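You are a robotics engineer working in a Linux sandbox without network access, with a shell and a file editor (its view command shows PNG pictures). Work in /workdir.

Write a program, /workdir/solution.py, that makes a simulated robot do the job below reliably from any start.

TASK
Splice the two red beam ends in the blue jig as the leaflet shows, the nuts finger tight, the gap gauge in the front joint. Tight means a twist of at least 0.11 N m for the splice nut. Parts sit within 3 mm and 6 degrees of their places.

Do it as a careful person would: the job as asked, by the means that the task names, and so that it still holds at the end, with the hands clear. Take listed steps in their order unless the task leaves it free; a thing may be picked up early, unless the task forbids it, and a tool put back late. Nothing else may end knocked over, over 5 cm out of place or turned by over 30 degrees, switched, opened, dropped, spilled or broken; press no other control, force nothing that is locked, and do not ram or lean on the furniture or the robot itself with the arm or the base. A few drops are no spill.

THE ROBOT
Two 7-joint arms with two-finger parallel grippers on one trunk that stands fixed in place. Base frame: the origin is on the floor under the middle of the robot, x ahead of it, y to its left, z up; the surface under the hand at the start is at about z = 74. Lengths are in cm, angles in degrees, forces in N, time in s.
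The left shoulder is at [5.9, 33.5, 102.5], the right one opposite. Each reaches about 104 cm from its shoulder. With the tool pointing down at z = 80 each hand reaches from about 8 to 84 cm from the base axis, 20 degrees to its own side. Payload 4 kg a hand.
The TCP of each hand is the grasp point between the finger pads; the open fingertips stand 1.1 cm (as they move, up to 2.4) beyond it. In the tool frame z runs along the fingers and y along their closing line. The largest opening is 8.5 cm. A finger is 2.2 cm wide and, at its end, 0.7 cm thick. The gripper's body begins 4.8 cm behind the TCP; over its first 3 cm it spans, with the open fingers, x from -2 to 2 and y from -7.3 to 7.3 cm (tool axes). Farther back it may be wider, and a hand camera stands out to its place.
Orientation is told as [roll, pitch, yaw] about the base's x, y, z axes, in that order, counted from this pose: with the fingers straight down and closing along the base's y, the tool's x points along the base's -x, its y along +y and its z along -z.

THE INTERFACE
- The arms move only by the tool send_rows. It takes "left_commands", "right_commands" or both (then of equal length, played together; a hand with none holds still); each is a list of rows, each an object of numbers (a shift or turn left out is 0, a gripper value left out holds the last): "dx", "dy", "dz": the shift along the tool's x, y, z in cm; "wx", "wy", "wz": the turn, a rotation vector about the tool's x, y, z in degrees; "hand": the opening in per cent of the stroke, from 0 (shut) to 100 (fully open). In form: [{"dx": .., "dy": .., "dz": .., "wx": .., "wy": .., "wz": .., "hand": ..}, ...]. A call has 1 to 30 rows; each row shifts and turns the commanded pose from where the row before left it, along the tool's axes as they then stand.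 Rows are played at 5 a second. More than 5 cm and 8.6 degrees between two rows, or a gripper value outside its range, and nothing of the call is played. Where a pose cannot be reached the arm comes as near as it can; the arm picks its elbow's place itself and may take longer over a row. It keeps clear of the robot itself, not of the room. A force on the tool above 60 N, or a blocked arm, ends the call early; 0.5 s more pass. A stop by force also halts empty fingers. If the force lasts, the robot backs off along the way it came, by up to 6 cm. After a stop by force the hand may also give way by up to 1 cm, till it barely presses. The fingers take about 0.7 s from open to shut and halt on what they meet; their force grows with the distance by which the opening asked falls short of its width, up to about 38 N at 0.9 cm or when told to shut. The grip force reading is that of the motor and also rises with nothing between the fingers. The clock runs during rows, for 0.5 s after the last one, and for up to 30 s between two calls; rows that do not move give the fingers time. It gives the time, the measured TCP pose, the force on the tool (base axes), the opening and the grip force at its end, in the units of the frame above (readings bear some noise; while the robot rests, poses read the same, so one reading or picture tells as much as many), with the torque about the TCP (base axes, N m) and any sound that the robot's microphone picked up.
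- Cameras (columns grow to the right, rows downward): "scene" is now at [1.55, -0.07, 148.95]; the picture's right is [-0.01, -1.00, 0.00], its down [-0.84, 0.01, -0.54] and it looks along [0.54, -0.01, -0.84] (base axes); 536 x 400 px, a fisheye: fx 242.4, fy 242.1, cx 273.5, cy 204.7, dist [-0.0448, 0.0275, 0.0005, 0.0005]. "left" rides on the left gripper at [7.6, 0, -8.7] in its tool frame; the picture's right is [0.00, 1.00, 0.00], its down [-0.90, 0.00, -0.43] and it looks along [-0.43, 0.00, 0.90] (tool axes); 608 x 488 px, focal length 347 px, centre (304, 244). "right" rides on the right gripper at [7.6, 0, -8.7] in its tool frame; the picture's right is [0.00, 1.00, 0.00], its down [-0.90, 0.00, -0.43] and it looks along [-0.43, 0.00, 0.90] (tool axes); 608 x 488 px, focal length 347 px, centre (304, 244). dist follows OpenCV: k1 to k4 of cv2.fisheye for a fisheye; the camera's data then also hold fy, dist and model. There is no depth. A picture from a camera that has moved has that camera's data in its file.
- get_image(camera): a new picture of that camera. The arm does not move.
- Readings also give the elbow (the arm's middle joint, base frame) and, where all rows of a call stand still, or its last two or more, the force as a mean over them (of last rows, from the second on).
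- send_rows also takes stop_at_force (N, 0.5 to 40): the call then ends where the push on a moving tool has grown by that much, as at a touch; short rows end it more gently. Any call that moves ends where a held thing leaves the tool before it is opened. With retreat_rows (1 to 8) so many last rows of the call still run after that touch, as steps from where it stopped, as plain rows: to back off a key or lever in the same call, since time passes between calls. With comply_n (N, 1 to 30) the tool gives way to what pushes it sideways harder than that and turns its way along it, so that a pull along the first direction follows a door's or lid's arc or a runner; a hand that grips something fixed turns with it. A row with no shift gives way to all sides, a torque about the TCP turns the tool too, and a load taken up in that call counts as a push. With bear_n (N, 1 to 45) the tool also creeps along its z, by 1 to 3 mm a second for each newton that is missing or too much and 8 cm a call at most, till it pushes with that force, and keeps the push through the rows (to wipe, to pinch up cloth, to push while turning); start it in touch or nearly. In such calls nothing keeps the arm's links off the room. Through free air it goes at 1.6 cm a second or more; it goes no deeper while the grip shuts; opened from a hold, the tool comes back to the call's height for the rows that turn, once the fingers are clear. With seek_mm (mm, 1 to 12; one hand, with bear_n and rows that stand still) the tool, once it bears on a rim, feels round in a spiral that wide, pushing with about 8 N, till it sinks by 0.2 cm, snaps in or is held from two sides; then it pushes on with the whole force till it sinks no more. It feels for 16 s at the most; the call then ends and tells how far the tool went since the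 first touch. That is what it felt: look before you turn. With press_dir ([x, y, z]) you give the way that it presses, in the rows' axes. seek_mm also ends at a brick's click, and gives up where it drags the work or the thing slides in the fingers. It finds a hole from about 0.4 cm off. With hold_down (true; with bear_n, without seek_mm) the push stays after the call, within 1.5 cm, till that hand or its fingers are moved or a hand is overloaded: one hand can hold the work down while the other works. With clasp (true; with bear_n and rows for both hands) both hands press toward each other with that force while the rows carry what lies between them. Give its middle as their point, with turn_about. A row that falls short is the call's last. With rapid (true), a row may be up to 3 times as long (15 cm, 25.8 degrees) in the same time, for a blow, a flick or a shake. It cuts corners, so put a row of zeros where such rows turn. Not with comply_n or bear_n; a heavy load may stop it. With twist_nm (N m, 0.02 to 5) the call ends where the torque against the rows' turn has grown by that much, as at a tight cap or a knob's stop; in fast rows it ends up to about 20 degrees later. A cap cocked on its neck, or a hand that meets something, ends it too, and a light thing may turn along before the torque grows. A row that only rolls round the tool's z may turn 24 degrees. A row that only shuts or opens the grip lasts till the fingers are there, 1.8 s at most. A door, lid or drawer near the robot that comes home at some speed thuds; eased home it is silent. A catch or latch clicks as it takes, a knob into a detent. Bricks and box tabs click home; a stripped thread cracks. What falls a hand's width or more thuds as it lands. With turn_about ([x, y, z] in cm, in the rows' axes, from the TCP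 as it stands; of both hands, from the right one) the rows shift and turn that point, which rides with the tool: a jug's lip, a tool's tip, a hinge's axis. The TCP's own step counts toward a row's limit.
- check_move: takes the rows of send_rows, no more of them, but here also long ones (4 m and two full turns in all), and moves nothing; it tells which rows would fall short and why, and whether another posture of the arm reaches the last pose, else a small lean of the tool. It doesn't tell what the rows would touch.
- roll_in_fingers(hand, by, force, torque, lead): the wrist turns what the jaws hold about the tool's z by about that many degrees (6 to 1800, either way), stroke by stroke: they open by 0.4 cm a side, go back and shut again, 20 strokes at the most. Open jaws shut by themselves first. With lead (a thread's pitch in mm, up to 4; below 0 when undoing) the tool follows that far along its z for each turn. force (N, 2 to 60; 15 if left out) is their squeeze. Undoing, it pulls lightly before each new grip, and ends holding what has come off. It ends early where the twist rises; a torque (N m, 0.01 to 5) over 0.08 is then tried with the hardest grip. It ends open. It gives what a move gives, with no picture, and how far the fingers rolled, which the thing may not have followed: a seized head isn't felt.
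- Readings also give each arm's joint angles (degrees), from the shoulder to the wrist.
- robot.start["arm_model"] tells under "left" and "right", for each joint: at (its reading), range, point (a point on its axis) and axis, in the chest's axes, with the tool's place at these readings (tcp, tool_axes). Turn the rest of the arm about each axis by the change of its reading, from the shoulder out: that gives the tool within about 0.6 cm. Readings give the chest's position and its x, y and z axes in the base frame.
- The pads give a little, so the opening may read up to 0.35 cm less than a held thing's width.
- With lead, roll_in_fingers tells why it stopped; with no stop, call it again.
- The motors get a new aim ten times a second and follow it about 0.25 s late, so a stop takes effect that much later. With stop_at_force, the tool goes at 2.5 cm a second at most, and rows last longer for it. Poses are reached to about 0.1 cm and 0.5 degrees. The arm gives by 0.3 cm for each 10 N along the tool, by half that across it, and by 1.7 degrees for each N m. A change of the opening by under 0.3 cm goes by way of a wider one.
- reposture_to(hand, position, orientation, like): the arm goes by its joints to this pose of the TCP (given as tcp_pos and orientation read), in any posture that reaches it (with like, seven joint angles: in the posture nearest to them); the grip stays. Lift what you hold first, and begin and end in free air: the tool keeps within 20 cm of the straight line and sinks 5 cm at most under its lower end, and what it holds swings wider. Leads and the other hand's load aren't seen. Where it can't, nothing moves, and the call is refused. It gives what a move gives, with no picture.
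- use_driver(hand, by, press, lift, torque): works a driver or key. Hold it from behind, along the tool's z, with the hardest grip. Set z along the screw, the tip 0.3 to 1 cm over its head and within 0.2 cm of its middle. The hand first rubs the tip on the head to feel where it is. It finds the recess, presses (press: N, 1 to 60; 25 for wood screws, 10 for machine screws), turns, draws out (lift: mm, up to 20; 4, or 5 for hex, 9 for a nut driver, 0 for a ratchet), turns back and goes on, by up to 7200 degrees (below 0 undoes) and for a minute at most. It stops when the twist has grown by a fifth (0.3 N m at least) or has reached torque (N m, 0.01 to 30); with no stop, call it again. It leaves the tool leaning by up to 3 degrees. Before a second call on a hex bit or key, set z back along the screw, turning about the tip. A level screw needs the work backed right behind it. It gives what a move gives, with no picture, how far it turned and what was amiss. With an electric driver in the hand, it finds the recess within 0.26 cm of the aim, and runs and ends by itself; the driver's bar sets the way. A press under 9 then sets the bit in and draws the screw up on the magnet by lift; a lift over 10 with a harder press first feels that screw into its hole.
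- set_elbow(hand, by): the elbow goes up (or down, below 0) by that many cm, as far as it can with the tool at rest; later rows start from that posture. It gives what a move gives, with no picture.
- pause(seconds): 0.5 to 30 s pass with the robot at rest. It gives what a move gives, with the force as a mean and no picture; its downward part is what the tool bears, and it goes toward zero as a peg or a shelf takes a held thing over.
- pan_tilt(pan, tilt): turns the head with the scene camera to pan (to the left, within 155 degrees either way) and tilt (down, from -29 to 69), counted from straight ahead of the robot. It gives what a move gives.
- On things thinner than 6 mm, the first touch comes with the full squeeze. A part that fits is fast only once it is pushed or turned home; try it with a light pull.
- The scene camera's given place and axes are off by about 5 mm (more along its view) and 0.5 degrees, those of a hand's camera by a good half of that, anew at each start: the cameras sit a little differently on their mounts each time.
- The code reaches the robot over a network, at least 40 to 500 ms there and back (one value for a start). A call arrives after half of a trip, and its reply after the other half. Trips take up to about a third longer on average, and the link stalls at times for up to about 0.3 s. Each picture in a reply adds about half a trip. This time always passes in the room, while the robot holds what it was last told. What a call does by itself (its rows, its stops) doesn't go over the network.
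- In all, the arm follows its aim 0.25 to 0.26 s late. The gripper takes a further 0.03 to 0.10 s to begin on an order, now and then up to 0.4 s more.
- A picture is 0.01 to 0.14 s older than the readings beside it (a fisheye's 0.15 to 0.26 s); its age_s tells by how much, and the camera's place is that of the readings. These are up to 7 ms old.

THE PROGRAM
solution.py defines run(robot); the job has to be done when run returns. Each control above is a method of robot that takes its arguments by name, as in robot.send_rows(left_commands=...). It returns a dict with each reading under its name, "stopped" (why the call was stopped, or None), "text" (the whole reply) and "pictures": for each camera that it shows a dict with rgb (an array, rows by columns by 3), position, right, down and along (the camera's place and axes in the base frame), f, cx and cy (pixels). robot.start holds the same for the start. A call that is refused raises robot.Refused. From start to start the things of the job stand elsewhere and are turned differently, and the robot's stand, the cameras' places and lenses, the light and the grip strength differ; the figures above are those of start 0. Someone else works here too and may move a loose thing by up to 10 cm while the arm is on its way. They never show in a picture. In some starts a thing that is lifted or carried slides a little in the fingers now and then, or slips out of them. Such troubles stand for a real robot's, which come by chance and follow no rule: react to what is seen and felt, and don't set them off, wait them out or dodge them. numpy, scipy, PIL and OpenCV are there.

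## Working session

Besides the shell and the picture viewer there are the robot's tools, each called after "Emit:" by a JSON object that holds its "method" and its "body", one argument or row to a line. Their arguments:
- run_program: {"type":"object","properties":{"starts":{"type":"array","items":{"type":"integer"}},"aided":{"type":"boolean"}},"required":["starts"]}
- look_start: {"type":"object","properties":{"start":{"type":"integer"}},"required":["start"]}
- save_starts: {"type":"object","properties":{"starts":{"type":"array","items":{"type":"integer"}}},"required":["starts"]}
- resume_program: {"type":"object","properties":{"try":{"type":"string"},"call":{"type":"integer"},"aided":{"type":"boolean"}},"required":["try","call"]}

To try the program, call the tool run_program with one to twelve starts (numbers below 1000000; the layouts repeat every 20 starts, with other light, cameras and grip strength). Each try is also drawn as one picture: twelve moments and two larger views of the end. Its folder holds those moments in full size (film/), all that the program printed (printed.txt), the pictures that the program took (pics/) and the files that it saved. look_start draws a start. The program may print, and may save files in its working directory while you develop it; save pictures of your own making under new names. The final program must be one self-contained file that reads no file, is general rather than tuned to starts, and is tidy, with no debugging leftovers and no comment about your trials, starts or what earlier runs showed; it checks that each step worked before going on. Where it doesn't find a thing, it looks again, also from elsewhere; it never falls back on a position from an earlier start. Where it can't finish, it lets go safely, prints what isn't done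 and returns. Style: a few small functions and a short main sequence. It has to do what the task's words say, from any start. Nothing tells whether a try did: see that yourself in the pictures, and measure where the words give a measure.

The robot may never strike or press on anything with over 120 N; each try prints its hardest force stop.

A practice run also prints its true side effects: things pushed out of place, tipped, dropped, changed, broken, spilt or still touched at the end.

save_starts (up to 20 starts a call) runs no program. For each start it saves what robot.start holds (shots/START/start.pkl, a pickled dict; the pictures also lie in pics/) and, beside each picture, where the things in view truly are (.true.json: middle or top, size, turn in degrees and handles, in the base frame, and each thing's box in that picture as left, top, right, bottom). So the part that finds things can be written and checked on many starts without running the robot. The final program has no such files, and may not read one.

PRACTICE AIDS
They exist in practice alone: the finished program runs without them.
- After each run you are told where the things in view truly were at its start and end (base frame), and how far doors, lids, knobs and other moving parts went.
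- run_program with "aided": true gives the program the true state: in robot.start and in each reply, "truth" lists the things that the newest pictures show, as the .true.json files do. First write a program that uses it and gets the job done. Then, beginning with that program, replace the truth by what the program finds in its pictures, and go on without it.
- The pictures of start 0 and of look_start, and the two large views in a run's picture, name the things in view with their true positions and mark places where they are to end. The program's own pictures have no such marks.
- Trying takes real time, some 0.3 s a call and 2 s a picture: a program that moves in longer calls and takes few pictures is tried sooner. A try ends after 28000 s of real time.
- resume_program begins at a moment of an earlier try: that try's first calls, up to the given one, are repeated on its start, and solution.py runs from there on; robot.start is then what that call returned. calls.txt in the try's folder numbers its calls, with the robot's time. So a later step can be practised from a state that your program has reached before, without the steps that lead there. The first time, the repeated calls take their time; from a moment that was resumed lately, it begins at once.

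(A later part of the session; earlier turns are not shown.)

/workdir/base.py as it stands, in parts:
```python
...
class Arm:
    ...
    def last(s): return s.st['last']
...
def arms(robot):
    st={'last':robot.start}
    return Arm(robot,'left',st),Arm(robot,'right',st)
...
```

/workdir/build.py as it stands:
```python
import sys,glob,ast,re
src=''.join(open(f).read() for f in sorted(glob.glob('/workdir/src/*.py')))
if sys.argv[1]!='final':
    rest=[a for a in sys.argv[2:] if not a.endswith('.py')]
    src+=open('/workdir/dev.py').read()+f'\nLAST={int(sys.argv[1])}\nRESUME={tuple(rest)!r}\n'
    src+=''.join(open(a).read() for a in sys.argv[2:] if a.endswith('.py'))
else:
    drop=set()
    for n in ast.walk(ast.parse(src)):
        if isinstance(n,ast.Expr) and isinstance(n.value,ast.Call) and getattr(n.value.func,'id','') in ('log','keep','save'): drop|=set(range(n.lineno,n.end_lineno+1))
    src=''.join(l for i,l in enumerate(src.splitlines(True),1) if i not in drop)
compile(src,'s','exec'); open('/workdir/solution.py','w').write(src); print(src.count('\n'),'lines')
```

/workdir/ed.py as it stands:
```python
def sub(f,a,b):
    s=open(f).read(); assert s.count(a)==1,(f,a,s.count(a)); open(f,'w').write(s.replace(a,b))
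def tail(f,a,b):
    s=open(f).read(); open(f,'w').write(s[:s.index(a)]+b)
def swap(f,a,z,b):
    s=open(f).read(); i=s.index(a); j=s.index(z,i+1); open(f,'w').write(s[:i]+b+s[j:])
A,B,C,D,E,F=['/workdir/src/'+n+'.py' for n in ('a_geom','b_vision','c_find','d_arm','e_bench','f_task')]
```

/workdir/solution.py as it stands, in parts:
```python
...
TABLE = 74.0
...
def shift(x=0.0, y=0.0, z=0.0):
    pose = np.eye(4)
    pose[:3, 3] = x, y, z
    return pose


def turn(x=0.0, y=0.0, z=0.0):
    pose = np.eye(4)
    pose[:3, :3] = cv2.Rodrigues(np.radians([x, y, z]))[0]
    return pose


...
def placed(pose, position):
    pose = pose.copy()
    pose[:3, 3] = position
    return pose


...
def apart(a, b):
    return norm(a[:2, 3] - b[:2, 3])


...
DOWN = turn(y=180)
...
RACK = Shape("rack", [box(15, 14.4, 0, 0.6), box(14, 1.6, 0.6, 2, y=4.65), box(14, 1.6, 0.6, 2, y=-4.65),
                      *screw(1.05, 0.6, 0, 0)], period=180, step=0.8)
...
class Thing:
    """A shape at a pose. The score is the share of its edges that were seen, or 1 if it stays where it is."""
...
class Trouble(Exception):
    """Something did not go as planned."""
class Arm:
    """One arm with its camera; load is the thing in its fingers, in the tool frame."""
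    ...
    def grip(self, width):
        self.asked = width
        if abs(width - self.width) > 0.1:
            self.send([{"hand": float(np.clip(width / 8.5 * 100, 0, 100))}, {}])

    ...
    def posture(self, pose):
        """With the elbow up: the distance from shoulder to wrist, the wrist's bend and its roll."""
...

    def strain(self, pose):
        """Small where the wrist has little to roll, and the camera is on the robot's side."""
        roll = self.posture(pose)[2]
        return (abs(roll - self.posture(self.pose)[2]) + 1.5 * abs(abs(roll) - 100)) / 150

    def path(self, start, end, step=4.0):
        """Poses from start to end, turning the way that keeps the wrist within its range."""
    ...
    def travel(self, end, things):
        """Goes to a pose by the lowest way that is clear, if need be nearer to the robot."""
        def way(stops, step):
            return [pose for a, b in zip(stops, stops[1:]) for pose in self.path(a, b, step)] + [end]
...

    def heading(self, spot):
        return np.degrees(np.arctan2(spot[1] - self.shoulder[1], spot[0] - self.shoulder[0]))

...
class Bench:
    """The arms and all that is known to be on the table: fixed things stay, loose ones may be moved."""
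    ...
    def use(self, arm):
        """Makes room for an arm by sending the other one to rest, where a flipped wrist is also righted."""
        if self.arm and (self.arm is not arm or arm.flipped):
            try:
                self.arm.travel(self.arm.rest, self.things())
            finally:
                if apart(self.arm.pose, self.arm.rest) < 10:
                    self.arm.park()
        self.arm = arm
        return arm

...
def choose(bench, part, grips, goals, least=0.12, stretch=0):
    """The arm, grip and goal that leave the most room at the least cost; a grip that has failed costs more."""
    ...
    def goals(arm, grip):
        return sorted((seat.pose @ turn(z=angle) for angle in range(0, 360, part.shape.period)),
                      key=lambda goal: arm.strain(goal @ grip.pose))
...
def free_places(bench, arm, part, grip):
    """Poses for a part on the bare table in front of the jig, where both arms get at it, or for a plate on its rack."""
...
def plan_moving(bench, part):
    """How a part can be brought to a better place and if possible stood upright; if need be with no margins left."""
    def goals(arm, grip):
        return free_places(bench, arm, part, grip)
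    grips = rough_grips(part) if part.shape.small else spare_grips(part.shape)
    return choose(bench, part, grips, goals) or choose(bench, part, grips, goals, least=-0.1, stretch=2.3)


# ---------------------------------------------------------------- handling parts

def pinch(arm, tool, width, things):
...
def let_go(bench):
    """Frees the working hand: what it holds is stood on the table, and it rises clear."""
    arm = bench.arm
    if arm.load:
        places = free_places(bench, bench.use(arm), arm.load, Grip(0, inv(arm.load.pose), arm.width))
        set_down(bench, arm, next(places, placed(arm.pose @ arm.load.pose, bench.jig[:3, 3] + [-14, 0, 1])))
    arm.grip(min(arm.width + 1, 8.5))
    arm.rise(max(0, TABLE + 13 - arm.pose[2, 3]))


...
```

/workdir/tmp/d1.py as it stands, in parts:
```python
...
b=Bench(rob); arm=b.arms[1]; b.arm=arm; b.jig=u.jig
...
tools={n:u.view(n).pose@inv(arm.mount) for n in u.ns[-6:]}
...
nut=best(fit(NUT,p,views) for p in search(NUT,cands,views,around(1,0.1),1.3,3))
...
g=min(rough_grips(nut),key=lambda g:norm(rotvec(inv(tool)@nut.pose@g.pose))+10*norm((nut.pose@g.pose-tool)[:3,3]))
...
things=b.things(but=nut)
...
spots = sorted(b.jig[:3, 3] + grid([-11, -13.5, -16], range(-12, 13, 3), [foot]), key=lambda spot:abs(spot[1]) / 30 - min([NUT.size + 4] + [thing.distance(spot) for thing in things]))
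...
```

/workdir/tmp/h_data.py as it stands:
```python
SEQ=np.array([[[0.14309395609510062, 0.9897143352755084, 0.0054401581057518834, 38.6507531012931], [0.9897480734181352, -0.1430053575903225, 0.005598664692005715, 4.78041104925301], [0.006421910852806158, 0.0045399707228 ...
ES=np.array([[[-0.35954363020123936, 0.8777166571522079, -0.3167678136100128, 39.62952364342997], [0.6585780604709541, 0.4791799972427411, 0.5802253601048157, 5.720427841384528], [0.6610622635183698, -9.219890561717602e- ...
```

```bash
cd /workdir && export OMP_NUM_THREADS=1; rm -rf old/src_D; cp -r src old/src_D; python - <<'E'
from ed import *
sub(D,'''    def strain(self, pose):''','''    def stays_bent(self, start, end):
        """A wrist that straightens on the way between two poses may come out flipped."""
        return all(self.posture(pose)[1] > 18 for pose in self.path(start, end))

    def strain(self, pose):''')
sub(D,'''    def heading(self, spot):''','''    def retire(self, things):
        """Goes to rest; a flipped wrist is righted high above the table, from wherever the joints find a way."""
        above = placed(self.pose, [min(self.pose[0, 3], 48), self.pose[1, 3], 104])
        others = [shift(50, 35 * self.sign, 115) @ turn(z=yaw * self.sign) @ DOWN for yaw in (180, 90, 0)]
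        for pose in [above] * int(self.flipped) + [self.rest] + others:
            with suppress(Trouble):
                self.travel(pose, things)
            if self.pose[2, 3] > TABLE + 23:
                with suppress(self.robot.Refused):
                    return self.park()
        raise Trouble("the arm finds no way to its resting posture")

    def heading(self, spot):''')
sub(E,'''            try:
                self.arm.travel(self.arm.rest, self.things())
            finally:
                if apart(self.arm.pose, self.arm.rest) < 10:
                    self.arm.park()
''','''            self.arm.retire(self.things())
''')
sub(E,'''by sending the other one to rest, where a flipped wrist is also righted.''','''by sending the other one to rest; an arm with a flipped wrist goes there too.''')
sub(F,'''        return free_places(bench, arm, part, grip)
    grips = rough_grips''','''        return free_places(bench, arm, part, grip)

    def easy_goals(arm, grip):
        lifted = shift(z=5) @ part.pose @ grip.pose
        return (goal for goal in goals(arm, grip) if arm.stays_bent(lifted, shift(z=5) @ goal @ grip.pose))

    grips = rough_grips''')
sub(F,'return choose(bench, part, grips, goals) or choose','return choose(bench, part, grips, easy_goals) or choose')
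sub(F,'''    if arm.load:
        places = free_places(bench, bench.use(arm), arm.load,''','''    if arm.load and arm.flipped:
        with suppress(Trouble):
            arm.retire(bench.things())
    if arm.load:
        places = free_places(bench, arm, arm.load,''')
E
python build.py final && cp solution.py old/final_E.py && diff old/final_D.py solution.py
cat >> tmp/d1.py <<'E'
es=[shift(z=5)@shift(*spots[k])@turn(z=an)@g.pose for k in range(3) for an in (270,285,300,315)]
seq=[tools[n] for n in sorted(tools)[3:]]+[a]
open('tmp/h_data.py','w').write('\nSEQ=np.array(%r)\nES=np.array(%r)\n'%(np.array(seq).tolist(),np.array(es).tolist()))
E
python - < tmp/d1.py >/dev/null
cat > tmp/h_run.py <<'E'

def run(robot):
    bench=Bench(robot); arm=bench.arms[1]; last={}
    rng=np.random.default_rng(int(robot.start['pictures']['scene']['rgb'].sum()))
    old=Arm.read; oldpark=Arm.park
    def read(self,reply):
        last['r']=reply; return old(self,reply)
    def park(self):
        show('   park from')
        try: oldpark(self)
        except robot.Refused as t: print('   REFUSED',t); raise
    Arm.read=read
    def show(tag):
        r=last['r']; print(tag,[round(x) for x in r['right_joint angles']],[round(x) for x in r['right_tcp_pos']],r['stopped'] or '')
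    def attempt(tag,f):
        try: f(); show(tag+' ok'); return True
        except bench.mishaps as t: show(f'{tag} FAIL {t}'); return False
    def ortho(p):
        q=p.copy(); q[:3,:3]=Rotation.from_matrix(p[:3,:3]).as_matrix(); return shift(z=0.3)@q
    for a in bench.arms: a.park()
    Arm.park=park
    arm.grip(2)
    k=int(rng.integers(12)); late=bool(rng.integers(2))
    print('=====',k,'late' if late else 'early')
    for p in SEQ: arm.travel(ortho(p),[])
    if not attempt('carry',lambda: arm.travel(ortho(ES[k]),[])): print(last['r']['text'][:200])
    if late: attempt('rest',lambda: arm.travel(arm.rest,[]))
    attempt('retire',lambda: arm.retire([]))
    raise SystemError('test harness ends here')
E
cat old/final_E.py tmp/h_data.py tmp/h_run.py > solution.py
```

```text
1364 lines
738a739,742
>     def stays_bent(self, start, end):
>         """A wrist that straightens on the way between two poses may come out flipped."""
>         return all(self.posture(pose)[1] > 18 for pose in self.path(start, end))
> 
802a807,818
>     def retire(self, things):
>         """Goes to rest; a flipped wrist is righted high above the table, from wherever the joints find a way."""
>         above = placed(self.pose, [min(self.pose[0, 3], 48), self.pose[1, 3], 104])
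>         others = [shift(50, 35 * self.sign, 115) @ turn(z=yaw * self.sign) @ DOWN for yaw in (180, 90, 0)]
>         for pose in [above] * int(self.flipped) + [self.rest] + others:
>             with suppress(Trouble):
>                 self.travel(pose, things)
>             if self.pose[2, 3] > TABLE + 23:
>                 with suppress(self.robot.Refused):
>                     return self.park()
>         raise Trouble("the arm finds no way to its resting posture")
> 
832c848
<         """Makes room for an arm by sending the other one to rest, where a flipped wrist is also righted."""
---
>         """Makes room for an arm by sending the other one to rest; an arm with a flipped wrist goes there too."""
834,838c850
<             try:
<                 self.arm.travel(self.arm.rest, self.things())
<             finally:
<                 if apart(self.arm.pose, self.arm.rest) < 10:
<                     self.arm.park()
---
>             self.arm.retire(self.things())
1053a1066,1070
> 
>     def easy_goals(arm, grip):
>         lifted = shift(z=5) @ part.pose @ grip.pose
>         return (goal for goal in goals(arm, grip) if arm.stays_bent(lifted, shift(z=5) @ goal @ grip.pose))
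> 
1055c1072
<     return choose(bench, part, grips, goals) or choose(bench, part, grips, goals, least=-0.1, stretch=2.3)
---
>     return choose(bench, part, grips, easy_goals) or choose(bench, part, grips, goals, least=-0.1, stretch=2.3)
1270a1288,1290
>     if arm.load and arm.flipped:
>         with suppress(Trouble):
>             arm.retire(bench.things())
1272c1292
<         places = free_places(bench, bench.use(arm), arm.load, Grip(0, inv(arm.load.pose), arm.width))
---
>         places = free_places(bench, arm, arm.load, Grip(0, inv(arm.load.pose), arm.width))
```

Emit:
{"method": "run_program", "body": {
  "starts": [1006,1026,1046,1066,1086,1106,1126,1146,1166,1186],
  "aided": true
}}

```text
start 1006: the program crashed; ended at 49 s after 15 calls; force stops 0; side effects: none; picture: runs/034_start1006/film.png
truly, at the start (base frame, cm): splice bolt middle [40.0, -10.5, 75.9], turned 115.0 degrees; splice washer middle [43.7, -26.0, 75.7], turned -90.0 degrees; splice washer middle [43.7, -31.0, 75.7], turned -90.0 degrees; splice bolt middle [66.6, -33.9, 75.9], turned -84.0 degrees; splice washer middle [48.6, -38.4, 74.9], turned -85.0 degrees; splice bolt middle [46.0, -9.8, 75.9], turned 175.0 degrees; splice washer middle [43.7, -41.0, 75.7], turned -90.0 degrees; cover plate middle [39.0, 22.0, 76.3], turned -90.0 degrees; beam end middle [60.8, 35.0, 76.7], turned -162.0 degrees; cover plate middle [48.0, 22.0, 76.3], turned -90.0 degrees; beam end middle [59.7, 15.7, 76.7], turned -117.0 degrees; gap gauge middle [43.4, -3.0, 75.4], turned -112.0 degrees; splice nut middle [44.4, -19.6, 74.5], turned 25.0 degrees; splice nut middle [51.3, -26.1, 75.3], turned -92.0 degrees; splice nut middle [53.0, -33.4, 75.3], turned -46.0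 degrees; splice nut middle [44.8, -46.0, 75.0], turned -83.0 degrees
truly, at the end (base frame, cm): splice bolt middle [40.0, -10.5, 75.9], turned 115.0 degrees; splice washer middle [43.7, -26.0, 75.7], turned -90.0 degrees; splice bolt middle [66.6, -33.9, 75.9], turned -84.0 degrees; splice bolt middle [46.0, -9.8, 75.9], turned 175.0 degrees; cover plate middle [39.0, 22.0, 76.3], turned -90.0 degrees; beam end middle [60.8, 35.0, 76.7], turned -162.0 degrees; cover plate middle [48.0, 22.0, 76.3], turned -90.0 degrees; beam end middle [59.7, 15.7, 76.7], turned -117.0 degrees; gap gauge middle [43.4, -3.0, 75.4], turned -112.0 degrees; splice nut middle [44.4, -19.6, 74.5], turned 25.0 degrees; splice nut middle [51.3, -26.1, 75.3], turned -92.0 degrees; leaflet middle [79.4, 1.9, 87.3], turned -90.0 degrees
===== 2 early
carry FAIL the arm fell short [14, 102, -115, 120, -63, -118, -176] [39, 4, 81] 
time: 41.4
left_tcp_pos: [41.96, 52.0, 101.98]
left_orientation: [0.1, 0.2, 90.1]
left_contact_force: [-0.8, 0.0, -0.3]
left_wrist_torque: [-0.02, 0.0, 0.0]
left_gripper_width: 8.49
left_gripper_force
retire FAIL the arm finds no way to its resting posture [6, 94, -123, 116, -79, -117, -175] [41, -1, 88] 
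Traceback (most recent call last):
  File "solution.py", line 1396, in run
    raise SystemError('test harness ends here')
SystemError: test harness ends here

start 1026: the program crashed; ended at 37 s after 15 calls; force stops 0; side effects: none; picture: runs/034_start1026/film.png
truly, at the start (base frame, cm): splice bolt middle [40.0, -10.5, 75.9], turned 115.0 degrees; splice washer middle [43.7, -26.0, 75.7], turned -90.0 degrees; splice bolt middle [36.3, -34.8, 75.9], turned 110.0 degrees; splice washer middle [43.7, -31.0, 75.7], turned -90.0 degrees; splice bolt middle [66.6, -33.9, 75.9], turned -84.0 degrees; splice washer middle [48.6, -38.4, 74.9], turned -85.0 degrees; splice bolt middle [46.0, -9.8, 75.9], turned 175.0 degrees; splice washer middle [43.7, -41.0, 75.7], turned -90.0 degrees; cover plate middle [39.0, 22.0, 76.3], turned -90.0 degrees; beam end middle [60.8, 35.0, 76.7], turned -162.0 degrees; cover plate middle [48.0, 22.0, 76.3], turned -90.0 degrees; beam end middle [59.7, 15.7, 76.7], turned -117.0 degrees; gap gauge middle [43.4, -3.0, 75.4], turned -112.0 degrees; splice nut middle [44.4, -19.6, 74.5], turned 25.0 degrees; splice nut middle [51.3, -26.1, 75.3], turned -92.0 degrees; splice nut middle [53.0, -33.4, 75.3], turned -46.0 degrees
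truly, at the end (base frame, cm): splice bolt middle [40.0, -10.5, 75.9], turned 115.0 degrees; splice bolt middle [46.0, -9.8, 75.9], turned 175.0 degrees; cover plate middle [39.0, 22.0, 76.3], turned -90.0 degrees; beam end middle [60.8, 35.0, 76.7], turned -162.0 degrees; cover plate middle [48.0, 22.0, 76.3], turned -90.0 degrees; beam end middle [59.7, 15.7, 76.7], turned -117.0 degrees; gap gauge middle [43.4, -3.0, 75.4], turned -112.0 degrees; splice nut middle [44.4, -19.6, 74.5], turned 25.0 degrees; splice nut middle [51.3, -26.1, 75.3], turned -92.0 degrees; leaflet middle [79.4, 1.9, 87.3], turned -90.0 degrees
===== 6 early
carry FAIL the arm fell short [15, 102, -115, 116, -61, -117, -175] [40, 5, 81] 
time: 31.0
left_tcp_pos: [41.99, 52.0, 102.01]
left_orientation: [0.0, 0.0, 90.0]
left_contact_force: [-0.3, -0.1, -0.8]
left_wrist_torque: [0.0, -0.03, 0.03]
left_gripper_width: 8.53
left_gripper_for
retire FAIL the arm finds no way to its resting posture [10, 96, -121, 114, -72, -117, -175] [41, 2, 86] 
Traceback (most recent call last):
  File "solution.py", line 1396, in run
    raise SystemError('test harness ends here')
SystemError: test harness ends here

start 1046: the program crashed; ended at 38 s after 10 calls; force stops 0; side effects: none; picture: runs/034_start1046/film.png
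truly, at the start (base frame, cm): splice bolt middle [40.0, -10.5, 75.9], turned 115.0 degrees; splice washer middle [43.7, -26.0, 75.7], turned -90.0 degrees; splice bolt middle [36.3, -34.8, 75.9], turned 110.0 degrees; splice washer middle [43.7, -31.0, 75.7], turned -90.0 degrees; splice bolt middle [66.6, -33.9, 75.9], turned -84.0 degrees; splice washer middle [48.6, -38.4, 74.9], turned -85.0 degrees; splice bolt middle [46.0, -9.8, 75.9], turned 175.0 degrees; splice washer middle [43.7, -41.0, 75.7], turned -90.0 degrees; cover plate middle [39.0, 22.0, 76.3], turned -90.0 degrees; beam end middle [60.8, 35.0, 76.7], turned -162.0 degrees; cover plate middle [48.0, 22.0, 76.3], turned -90.0 degrees; beam end middle [59.7, 15.7, 76.7], turned -117.0 degrees; gap gauge middle [43.4, -3.0, 75.4], turned -112.0 degrees; splice nut middle [44.4, -19.6, 74.5], turned 25.0 degrees; splice nut middle [51.3, -26.1, 75.3], turned -92.0 degrees; splice nut middle [53.0, -33.4, 75.3], turned -46.0 degrees
truly, at the end (base frame, cm): splice bolt middle [40.0, -10.5, 75.9], turned 115.0 degrees; splice bolt middle [36.3, -34.8, 75.9], turned 110.0 degrees; splice washer middle [48.6, -38.4, 74.9], turned -85.0 degrees; splice bolt middle [46.0, -9.8, 75.9], turned 175.0 degrees; splice washer middle [43.7, -41.0, 75.7], turned -90.0 degrees; cover plate middle [39.0, 22.0, 76.3], turned -90.0 degrees; beam end middle [60.8, 35.0, 76.7], turned -162.0 degrees; cover plate middle [48.0, 22.0, 76.3], turned -90.0 degrees; beam end middle [59.7, 15.7, 76.7], turned -117.0 degrees; gap gauge middle [43.4, -3.0, 75.4], turned -112.0 degrees; splice nut middle [44.4, -19.6, 74.5], turned 25.0 degrees; splice nut middle [44.8, -46.0, 75.0], turned -83.0 degrees
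===== 0 early
carry ok [47, 69, -49, 69, -115, -103, 18] [38, 5, 81] 
   park from [58, 47, -26, 54, -134, -113, 44] [38, 5, 104] 
retire ok [-26, 15, 2, 94, -1, 71, 119] [42, -52, 102] 
Traceback (most recent call last):
  File "solution.py", line 1396, in run
    raise SystemError('test harness ends here')
SystemError: test harness ends here

start 1066: the program crashed; ended at 62 s after 13 calls; force stops 0; side effects: none; picture: runs/034_start1066/film.png
truly, at the start (base frame, cm): splice bolt middle [40.0, -10.5, 75.9], turned 115.0 degrees; splice washer middle [43.7, -26.0, 75.7], turned -90.0 degrees; splice bolt middle [36.3, -34.8, 75.9], turned 110.0 degrees; splice washer middle [43.7, -31.0, 75.7], turned -90.0 degrees; splice bolt middle [66.6, -33.9, 75.9], turned -84.0 degrees; splice washer middle [48.6, -38.4, 74.9], turned -85.0 degrees; splice bolt middle [46.0, -9.8, 75.9], turned 175.0 degrees; splice washer middle [43.7, -41.0, 75.7], turned -90.0 degrees; cover plate middle [39.0, 22.0, 76.3], turned -90.0 degrees; beam end middle [60.8, 35.0, 76.7], turned -162.0 degrees; cover plate middle [48.0, 22.0, 76.3], turned -90.0 degrees; beam end middle [59.7, 15.7, 76.7], turned -117.0 degrees; gap gauge middle [43.4, -3.0, 75.4], turned -112.0 degrees; splice nut middle [44.4, -19.6, 74.5], turned 25.0 degrees; splice nut middle [51.3, -26.1, 75.3], turned -92.0 degrees; splice nut middle [53.0, -33.4, 75.3], turned -46.0 degrees
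truly, at the end (base frame, cm): splice bolt middle [40.0, -10.5, 75.9], turned 115.0 degrees; splice bolt middle [36.3, -34.8, 75.9], turned 110.0 degrees; splice bolt middle [66.6, -33.9, 75.9], turned -84.0 degrees; splice washer middle [48.6, -38.4, 74.9], turned -85.0 degrees; splice bolt middle [46.0, -9.8, 75.9], turned 175.0 degrees; splice washer middle [43.7, -41.0, 75.7], turned -90.0 degrees; cover plate middle [39.0, 22.0, 76.3], turned -90.0 degrees; beam end middle [60.8, 35.0, 76.7], turned -162.0 degrees; cover plate middle [48.0, 22.0, 76.3], turned -90.0 degrees; beam end middle [59.7, 15.7, 76.7], turned -117.0 degrees; gap gauge middle [43.4, -3.0, 75.4], turned -112.0 degrees; splice nut middle [44.4, -19.6, 74.5], turned 25.0 degrees; splice nut middle [51.3, -26.1, 75.3], turned -92.0 degrees; splice nut middle [44.8, -46.0, 75.0], turned -83.0 degrees
===== 3 late
carry FAIL the arm fell short [13, 104, -114, 124, -59, -117, -175] [39, 4, 81] 
time: 39.4
left_tcp_pos: [41.99, 51.99, 102.02]
left_orientation: [-0.1, 0.1, 90.0]
left_contact_force: [-0.5, 0.0, -0.2]
left_wrist_torque: [0.02, -0.01, -0.01]
left_gripper_width: 8.52
left_gripper_
rest FAIL the arm fell short [-60, 76, -128, 104, -115, -117, 175] [41, -45, 99] 
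   park from [-60, 74, -128, 102, -116, -118, 175] [41, -45, 100] 
retire ok [-28, 15, 0, 94, 0, 71, 118] [42, -52, 102] 
Traceback (most recent call last):
  File "solution.py", line 1396, in run
    raise SystemError('test harness ends here')
SystemError: test harness ends here

start 1086: the program crashed; ended at 46 s after 15 calls; force stops 0; side effects: none; picture: runs/034_start1086/film.png
truly, at the start (base frame, cm): splice bolt middle [40.0, -10.5, 75.9], turned 115.0 degrees; splice washer middle [43.7, -26.0, 75.7], turned -90.0 degrees; splice bolt middle [36.3, -34.8, 75.9], turned 110.0 degrees; splice washer middle [43.7, -31.0, 75.7], turned -90.0 degrees; splice bolt middle [66.6, -33.9, 75.9], turned -84.0 degrees; splice washer middle [48.6, -38.4, 74.9], turned -85.0 degrees; splice bolt middle [46.0, -9.8, 75.9], turned 175.0 degrees; splice washer middle [43.7, -41.0, 75.7], turned -90.0 degrees; cover plate middle [39.0, 22.0, 76.3], turned -90.0 degrees; beam end middle [60.8, 35.0, 76.7], turned -162.0 degrees; cover plate middle [48.0, 22.0, 76.3], turned -90.0 degrees; beam end middle [59.7, 15.7, 76.7], turned -117.0 degrees; gap gauge middle [43.4, -3.0, 75.4], turned -112.0 degrees; splice nut middle [44.4, -19.6, 74.5], turned 25.0 degrees; splice nut middle [51.3, -26.1, 75.3], turned -92.0 degrees; splice nut middle [53.0, -33.4, 75.3], turned -46.0 degrees
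truly, at the end (base frame, cm): splice bolt middle [40.0, -10.5, 75.9], turned 115.0 degrees; splice bolt middle [36.3, -34.8, 75.9], turned 110.0 degrees; splice bolt middle [46.0, -9.8, 75.9], turned 175.0 degrees; cover plate middle [39.0, 22.0, 76.3], turned -90.0 degrees; beam end middle [60.8, 35.0, 76.7], turned -162.0 degrees; cover plate middle [48.0, 22.0, 76.3], turned -90.0 degrees; beam end middle [59.7, 15.7, 76.7], turned -117.0 degrees; gap gauge middle [43.4, -3.0, 75.4], turned -112.0 degrees; leaflet middle [79.4, 1.9, 87.3], turned -90.0 degrees
===== 11 early
carry FAIL the arm fell short [15, 104, -115, 122, -58, -117, -175] [39, 5, 81] 
time: 39.9
left_tcp_pos: [41.99, 52.01, 101.97]
left_orientation: [0.1, 0.1, 90.0]
left_contact_force: [0.2, 0.8, -0.3]
left_wrist_torque: [0.01, 0.0, -0.04]
left_gripper_width: 8.52
left_gripper_forc
retire FAIL the arm finds no way to its resting posture [10, 98, -121, 121, -70, -117, -176] [40, 2, 86] 
Traceback (most recent call last):
  File "solution.py", line 1396, in run
    raise SystemError('test harness ends here')
SystemError: test harness ends here

start 1106: the program crashed; ended at 35 s after 15 calls; force stops 0; side effects: none; picture: runs/034_start1106/film.png
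truly, at the start (base frame, cm): splice bolt middle [40.0, -10.5, 75.9], turned 115.0 degrees; splice washer middle [43.7, -26.0, 75.7], turned -90.0 degrees; splice bolt middle [36.3, -34.8, 75.9], turned 110.0 degrees; splice washer middle [43.7, -31.0, 75.7], turned -90.0 degrees; splice bolt middle [66.6, -33.9, 75.9], turned -84.0 degrees; splice washer middle [48.6, -38.4, 74.9], turned -85.0 degrees; splice bolt middle [46.0, -9.8, 75.9], turned 175.0 degrees; splice washer middle [43.7, -41.0, 75.7], turned -90.0 degrees; cover plate middle [39.0, 22.0, 76.3], turned -90.0 degrees; beam end middle [60.8, 35.0, 76.7], turned -162.0 degrees; cover plate middle [48.0, 22.0, 76.3], turned -90.0 degrees; beam end middle [59.7, 15.7, 76.7], turned -117.0 degrees; gap gauge middle [43.4, -3.0, 75.4], turned -112.0 degrees; splice nut middle [44.4, -19.6, 74.5], turned 25.0 degrees; splice nut middle [51.3, -26.1, 75.3], turned -92.0 degrees; splice nut middle [53.0, -33.4, 75.3], turned -46.0 degrees
truly, at the end (base frame, cm): splice bolt middle [40.0, -10.5, 75.9], turned 115.0 degrees; splice bolt middle [46.0, -9.8, 75.9], turned 175.0 degrees; cover plate middle [39.0, 22.0, 76.3], turned -90.0 degrees; beam end middle [60.8, 35.0, 76.7], turned -162.0 degrees; cover plate middle [48.0, 22.0, 76.3], turned -90.0 degrees; beam end middle [59.7, 15.7, 76.7], turned -117.0 degrees; gap gauge middle [43.4, -3.0, 75.4], turned -112.0 degrees; splice nut middle [44.4, -19.6, 74.5], turned 25.0 degrees; leaflet middle [79.4, 1.9, 87.3], turned -90.0 degrees
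===== 11 early
carry FAIL the arm fell short [15, 104, -115, 122, -57, -117, -175] [39, 5, 81] 
time: 29.3
left_tcp_pos: [41.98, 52.01, 102.0]
left_orientation: [-0.1, 0.0, 90.0]
left_contact_force: [-1.3, 1.0, 0.4]
left_wrist_torque: [0.02, 0.0, -0.01]
left_gripper_width: 8.51
left_gripper_forc
retire FAIL the arm finds no way to its resting posture [10, 98, -122, 120, -70, -117, -175] [40, 2, 86] 
Traceback (most recent call last):
  File "solution.py", line 1396, in run
    raise SystemError('test harness ends here')
SystemError: test harness ends here

start 1126: the program crashed; ended at 32 s after 15 calls; force stops 0; side effects: none; picture: runs/034_start1126/film.png
truly, at the start (base frame, cm): splice bolt middle [40.0, -10.5, 75.9], turned 115.0 degrees; splice washer middle [43.7, -26.0, 75.7], turned -90.0 degrees; splice washer middle [43.7, -31.0, 75.7], turned -90.0 degrees; splice bolt middle [66.6, -33.9, 75.9], turned -84.0 degrees; splice washer middle [48.6, -38.4, 74.9], turned -85.0 degrees; splice bolt middle [46.0, -9.8, 75.9], turned 175.0 degrees; splice washer middle [43.7, -41.0, 75.7], turned -90.0 degrees; cover plate middle [39.0, 22.0, 76.3], turned -90.0 degrees; beam end middle [60.8, 35.0, 76.7], turned -162.0 degrees; cover plate middle [48.0, 22.0, 76.3], turned -90.0 degrees; beam end middle [59.7, 15.7, 76.7], turned -117.0 degrees; gap gauge middle [43.4, -3.0, 75.4], turned -112.0 degrees; splice nut middle [44.4, -19.6, 74.5], turned 25.0 degrees; splice nut middle [51.3, -26.1, 75.3], turned -92.0 degrees; splice nut middle [53.0, -33.4, 75.3], turned -46.0 degrees; splice nut middle [44.8, -46.0, 75.0], turned -83.0 degrees
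truly, at the end (base frame, cm): splice bolt middle [46.0, -9.8, 75.9], turned 175.0 degrees; cover plate middle [39.0, 22.0, 76.3], turned -90.0 degrees; beam end middle [60.8, 35.0, 76.7], turned -162.0 degrees; cover plate middle [48.0, 22.0, 76.3], turned -90.0 degrees; beam end middle [59.7, 15.7, 76.7], turned -117.0 degrees; gap gauge middle [43.4, -3.0, 75.4], turned -112.0 degrees; leaflet middle [79.4, 1.9, 87.3], turned -90.0 degrees
===== 7 early
carry FAIL the arm fell short [15, 105, -115, 121, -56, -117, -175] [40, 5, 81] 
time: 27.4
left_tcp_pos: [42.01, 52.0, 102.01]
left_orientation: [0.0, -0.1, 90.0]
left_contact_force: [-0.2, 0.1, 0.6]
left_wrist_torque: [-0.01, 0.0, 0.01]
left_gripper_width: 8.51
left_gripper_forc
retire FAIL the arm finds no way to its resting posture [10, 100, -120, 120, -65, -117, -176] [41, 3, 85] 
Traceback (most recent call last):
  File "solution.py", line 1396, in run
    raise SystemError('test harness ends here')
SystemError: test harness ends here

start 1146: the program crashed; ended at 40 s after 11 calls; force stops 0; side effects: none; picture: runs/034_start1146/film.png
truly, at the start (base frame, cm): splice bolt middle [40.0, -10.4, 75.9], turned 115.0 degrees; splice washer middle [43.8, -26.0, 75.7], turned -90.0 degrees; splice bolt middle [36.3, -34.8, 75.9], turned 110.0 degrees; splice washer middle [43.8, -31.0, 75.7], turned -90.0 degrees; splice bolt middle [66.6, -33.9, 75.9], turned -84.0 degrees; splice washer middle [48.6, -38.4, 74.9], turned -85.0 degrees; splice bolt middle [46.0, -9.8, 75.9], turned 175.0 degrees; splice washer middle [43.8, -41.0, 75.7], turned -90.0 degrees; cover plate middle [39.0, 22.0, 76.3], turned -90.0 degrees; beam end middle [60.8, 35.0, 76.7], turned -162.0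 degrees; cover plate middle [48.0, 22.0, 76.3], turned -90.0 degrees; beam end middle [59.7, 15.7, 76.7], turned -117.0 degrees; gap gauge middle [43.4, -3.0, 75.4], turned -112.0 degrees; splice nut middle [44.4, -19.6, 74.5], turned 25.0 degrees; splice nut middle [51.3, -26.1, 75.3], turned -92.0 degrees; splice nut middle [53.0, -33.4, 75.3], turned -46.0 degrees
truly, at the end (base frame, cm): splice bolt middle [40.0, -10.4, 75.9], turned 115.0 degrees; splice bolt middle [36.3, -34.8, 75.9], turned 110.0 degrees; splice washer middle [48.6, -38.4, 74.9], turned -85.0 degrees; splice bolt middle [46.0, -9.8, 75.9], turned 175.0 degrees; splice washer middle [43.8, -41.0, 75.7], turned -90.0 degrees; cover plate middle [39.0, 22.0, 76.3], turned -90.0 degrees; beam end middle [60.8, 35.0, 76.7], turned -162.0 degrees; cover plate middle [48.0, 22.0, 76.3], turned -90.0 degrees; beam end middle [59.7, 15.7, 76.7], turned -117.0 degrees; gap gauge middle [43.4, -3.0, 75.4], turned -112.0 degrees; splice nut middle [44.8, -46.0, 75.0], turned -83.0 degrees
===== 8 late
carry ok [51, 72, -48, 60, -114, -105, 22] [38, 8, 81] 
rest FAIL the arm fell short [-51, 72, -123, 109, -114, -117, 175] [41, -41, 98] 
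   park from [-51, 70, -123, 108, -115, -118, 175] [41, -41, 99] 
retire ok [-30, 15, -2, 94, 0, 71, 118] [42, -52, 102] 
Traceback (most recent call last):
  File "solution.py", line 1396, in run
    raise SystemError('test harness ends here')
SystemError: test harness ends here

start 1166: the program crashed; ended at 46 s after 11 calls; force stops 0; side effects: none; picture: runs/034_start1166/film.png
truly, at the start (base frame, cm): splice bolt middle [40.0, -10.5, 75.9], turned 115.0 degrees; splice washer middle [43.7, -26.0, 75.7], turned -90.0 degrees; splice bolt middle [36.3, -34.8, 75.9], turned 110.0 degrees; splice washer middle [43.7, -31.0, 75.7], turned -90.0 degrees; splice bolt middle [66.6, -33.9, 75.9], turned -84.0 degrees; splice washer middle [48.6, -38.4, 74.9], turned -85.0 degrees; splice bolt middle [46.0, -9.8, 75.9], turned 175.0 degrees; splice washer middle [43.7, -41.0, 75.7], turned -90.0 degrees; cover plate middle [39.0, 22.0, 76.3], turned -90.0 degrees; beam end middle [60.8, 35.0, 76.7], turned -162.0 degrees; cover plate middle [48.0, 22.0, 76.3], turned -90.0 degrees; beam end middle [59.7, 15.7, 76.7], turned -117.0 degrees; gap gauge middle [43.4, -3.0, 75.4], turned -112.0 degrees; splice nut middle [44.4, -19.6, 74.5], turned 25.0 degrees; splice nut middle [51.3, -26.1, 75.3], turned -92.0 degrees; splice nut middle [53.0, -33.4, 75.3], turned -46.0 degrees
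truly, at the end (base frame, cm): splice bolt middle [40.0, -10.5, 75.9], turned 115.0 degrees; splice washer middle [48.6, -38.4, 74.9], turned -85.0 degrees; splice bolt middle [46.0, -9.8, 75.9], turned 175.0 degrees; splice washer middle [43.7, -41.0, 75.7], turned -90.0 degrees; cover plate middle [39.0, 22.0, 76.3], turned -90.0 degrees; beam end middle [60.8, 35.0, 76.7], turned -162.0 degrees; cover plate middle [48.0, 22.0, 76.3], turned -90.0 degrees; beam end middle [59.7, 15.7, 76.7], turned -117.0 degrees; gap gauge middle [43.4, -3.0, 75.4], turned -112.0 degrees; splice nut middle [44.8, -46.0, 75.0], turned -83.0 degrees
===== 0 late
carry ok [47, 70, -49, 68, -115, -103, 18] [38, 5, 81] 
rest FAIL the arm fell short [-52, 72, -124, 109, -114, -118, 176] [41, -41, 98] 
   park from [-51, 70, -124, 108, -115, -118, 175] [41, -41, 99] 
retire ok [-30, 15, -2, 94, 0, 71, 118] [42, -52, 102] 
Traceback (most recent call last):
  File "solution.py", line 1396, in run
    raise SystemError('test harness ends here')
SystemError: test harness ends here

start 1186: the program crashed; ended at 50 s after 13 calls; force stops 0; side effects: none; picture: runs/034_start1186/film.png
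truly, at the start (base frame, cm): splice bolt middle [40.0, -10.4, 75.9], turned 115.0 degrees; splice washer middle [43.8, -26.0, 75.7], turned -90.0 degrees; splice bolt middle [36.3, -34.8, 75.9], turned 110.0 degrees; splice washer middle [43.8, -31.0, 75.7], turned -90.0 degrees; splice bolt middle [66.6, -33.9, 75.9], turned -84.0 degrees; splice washer middle [48.6, -38.4, 74.9], turned -85.0 degrees; splice bolt middle [46.0, -9.8, 75.9], turned 175.0 degrees; splice washer middle [43.8, -41.0, 75.7], turned -90.0 degrees; cover plate middle [39.0, 22.0, 76.3], turned -90.0 degrees; beam end middle [60.8, 35.0, 76.7], turned -162.0 degrees; cover plate middle [48.0, 22.0, 76.3], turned -90.0 degrees; beam end middle [59.7, 15.7, 76.7], turned -117.0 degrees; gap gauge middle [43.4, -3.0, 75.4], turned -112.0 degrees; splice nut middle [44.4, -19.6, 74.5], turned 25.0 degrees; splice nut middle [51.3, -26.1, 75.3], turned -92.0 degrees; splice nut middle [53.0, -33.4, 75.3], turned -46.0 degrees
truly, at the end (base frame, cm): splice bolt middle [40.0, -10.4, 75.9], turned 115.0 degrees; splice washer middle [48.6, -38.4, 74.9], turned -85.0 degrees; splice bolt middle [46.0, -9.8, 75.9], turned 175.0 degrees; splice washer middle [43.8, -41.0, 75.7], turned -90.0 degrees; cover plate middle [39.0, 22.0, 76.3], turned -90.0 degrees; beam end middle [60.8, 35.0, 76.7], turned -162.0 degrees; cover plate middle [48.0, 22.0, 76.3], turned -90.0 degrees; beam end middle [59.7, 15.7, 76.7], turned -117.0 degrees; gap gauge middle [43.4, -3.0, 75.4], turned -112.0 degrees; splice nut middle [44.4, -19.6, 74.5], turned 25.0 degrees; splice nut middle [44.8, -46.0, 75.0], turned -83.0 degrees
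===== 11 early
carry FAIL the arm fell short [15, 104, -114, 122, -57, -117, -176] [39, 5, 81] 
time: 27.9
left_tcp_pos: [41.97, 51.99, 102.0]
left_orientation: [-0.1, 0.1, 90.0]
left_contact_force: [-0.1, -0.2, -0.2]
left_wrist_torque: [-0.02, -0.02, -0.02]
left_gripper_width: 8.5
left_gripper_
   park from [-59, 75, -128, 103, -116, -118, 175] [42, -45, 100] 
retire ok [-28, 15, 0, 94, 0, 71, 118] [42, -52, 102] 
Traceback (most recent call last):
  File "solution.py", line 1396, in run
    raise SystemError('test harness ends here')
SystemError: test harness ends here
```

```bash
cd /workdir && cp old/final_D.py solution.py; for d in runs/034*; do sed '/^Traceback/,$d' $d/printed.txt | cut -c1-200; done
```

```text
===== 2 early
carry FAIL the arm fell short [14, 102, -115, 120, -63, -118, -176] [39, 4, 81] 
time: 41.4
left_tcp_pos: [41.96, 52.0, 101.98]
left_orientation: [0.1, 0.2, 90.1]
left_contact_force: [-0.8, 0.0, -0.3]
left_wrist_torque: [-0.02, 0.0, 0.0]
left_gripper_width: 8.49
left_gripper_force
retire FAIL the arm finds no way to its resting posture [6, 94, -123, 116, -79, -117, -175] [41, -1, 88] 
===== 6 early
carry FAIL the arm fell short [15, 102, -115, 116, -61, -117, -175] [40, 5, 81] 
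time: 31.0
left_tcp_pos: [41.99, 52.0, 102.01]
left_orientation: [0.0, 0.0, 90.0]
left_contact_force: [-0.3, -0.1, -0.8]
left_wrist_torque: [0.0, -0.03, 0.03]
left_gripper_width: 8.53
left_gripper_for
retire FAIL the arm finds no way to its resting posture [10, 96, -121, 114, -72, -117, -175] [41, 2, 86] 
===== 0 early
carry ok [47, 69, -49, 69, -115, -103, 18] [38, 5, 81] 
   park from [58, 47, -26, 54, -134, -113, 44] [38, 5, 104] 
retire ok [-26, 15, 2, 94, -1, 71, 119] [42, -52, 102] 
===== 3 late
carry FAIL the arm fell short [13, 104, -114, 124, -59, -117, -175] [39, 4, 81] 
time: 39.4
left_tcp_pos: [41.99, 51.99, 102.02]
left_orientation: [-0.1, 0.1, 90.0]
left_contact_force: [-0.5, 0.0, -0.2]
left_wrist_torque: [0.02, -0.01, -0.01]
left_gripper_width: 8.52
left_gripper_
rest FAIL the arm fell short [-60, 76, -128, 104, -115, -117, 175] [41, -45, 99] 
   park from [-60, 74, -128, 102, -116, -118, 175] [41, -45, 100] 
retire ok [-28, 15, 0, 94, 0, 71, 118] [42, -52, 102] 
===== 11 early
carry FAIL the arm fell short [15, 104, -115, 122, -58, -117, -175] [39, 5, 81] 
time: 39.9
left_tcp_pos: [41.99, 52.01, 101.97]
left_orientation: [0.1, 0.1, 90.0]
left_contact_force: [0.2, 0.8, -0.3]
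left_wrist_torque: [0.01, 0.0, -0.04]
left_gripper_width: 8.52
left_gripper_forc
retire FAIL the arm finds no way to its resting posture [10, 98, -121, 121, -70, -117, -176] [40, 2, 86] 
===== 11 early
carry FAIL the arm fell short [15, 104, -115, 122, -57, -117, -175] [39, 5, 81] 
time: 29.3
left_tcp_pos: [41.98, 52.01, 102.0]
left_orientation: [-0.1, 0.0, 90.0]
left_contact_force: [-1.3, 1.0, 0.4]
left_wrist_torque: [0.02, 0.0, -0.01]
left_gripper_width: 8.51
left_gripper_forc
retire FAIL the arm finds no way to its resting posture [10, 98, -122, 120, -70, -117, -175] [40, 2, 86] 
===== 7 early
carry FAIL the arm fell short [15, 105, -115, 121, -56, -117, -175] [40, 5, 81] 
time: 27.4
left_tcp_pos: [42.01, 52.0, 102.01]
left_orientation: [0.0, -0.1, 90.0]
left_contact_force: [-0.2, 0.1, 0.6]
left_wrist_torque: [-0.01, 0.0, 0.01]
left_gripper_width: 8.51
left_gripper_forc
retire FAIL the arm finds no way to its resting posture [10, 100, -120, 120, -65, -117, -176] [41, 3, 85] 
===== 8 late
carry ok [51, 72, -48, 60, -114, -105, 22] [38, 8, 81] 
rest FAIL the arm fell short [-51, 72, -123, 109, -114, -117, 175] [41, -41, 98] 
   park from [-51, 70, -123, 108, -115, -118, 175] [41, -41, 99] 
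retire ok [-30, 15, -2, 94, 0, 71, 118] [42, -52, 102] 
===== 0 late
carry ok [47, 70, -49, 68, -115, -103, 18] [38, 5, 81] 
rest FAIL the arm fell short [-52, 72, -124, 109, -114, -118, 176] [41, -41, 98] 
   park from [-51, 70, -124, 108, -115, -118, 175] [41, -41, 99] 
retire ok [-30, 15, -2, 94, 0, 71, 118] [42, -52, 102] 
===== 11 early
carry FAIL the arm fell short [15, 104, -114, 122, -57, -117, -176] [39, 5, 81] 
time: 27.9
left_tcp_pos: [41.97, 51.99, 102.0]
left_orientation: [-0.1, 0.1, 90.0]
left_contact_force: [-0.1, -0.2, -0.2]
left_wrist_torque: [-0.02, -0.02, -0.02]
left_gripper_width: 8.5
left_gripper_
   park from [-59, 75, -128, 103, -116, -118, 175] [42, -45, 100] 
retire ok [-28, 15, 0, 94, 0, 71, 118] [42, -52, 102] 
```

```bash
cd /workdir && export OMP_NUM_THREADS=1; python - <<'E'
from ed import *
sub(D,'''        for pose in [above] * int(self.flipped) + [self.rest] + others:''','''        for pose in ([above] * int(self.flipped) + [self.rest] + others) * 5:''')
E
python build.py final && cp solution.py old/final_E.py
sed -i "s/k=int(rng.integers(12)); late=bool(rng.integers(2))/k=int(rng.choice([2,3,6,7,10,11])); late=False/; s/: print(last\['r'\]\['text'\]\[:200\])/: pass/" tmp/h_run.py
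cat old/final_E.py tmp/h_data.py tmp/h_run.py > solution.py
cat >> tmp/d1.py <<'E'
import time
print('#####')
b.fixed.append(Thing(RACK,shift(43.5,22,74)))
for flip in (0,180):
  nut.pose=nut.pose@turn(x=flip); t0=time.time()
  plan=plan_moving(b,nut); g=nut.pose@plan.grip.pose
  print('#',plan.arm.side,plan.cost,g[:3,2],plan.goal[:3,3],plan.goal[:3,2],min(plan.arm.posture(p)[1] for p in plan.arm.path(shift(z=5)@g,shift(z=5)@plan.goal@plan.grip.pose)),time.time()-t0)
E
(python - < tmp/d1.py 2>&1 | grep -A8 '#####' > tmp/d1.out &) 
for r in 023 026 029 031 032; do for d in runs/${r}_*; do a=$(stat -c %Y $d/pics/000_scene.png); b=$(stat -c %Y $d/film.png); echo -n "$(( (b-a)/60 )) "; done; echo " <- $r"; done
```

```text
1364 lines
0 0 0 0 0 0 0 0 0 0 0 0  <- 023
0 0 0 0 0 0 0 0 0 0 0 0  <- 026
0 0 0 0 0 0 0 0 0 0 0 0  <- 029
0 0  <- 031
0 0 0 0 0 0 0 0 0 0 0 0  <- 032
```

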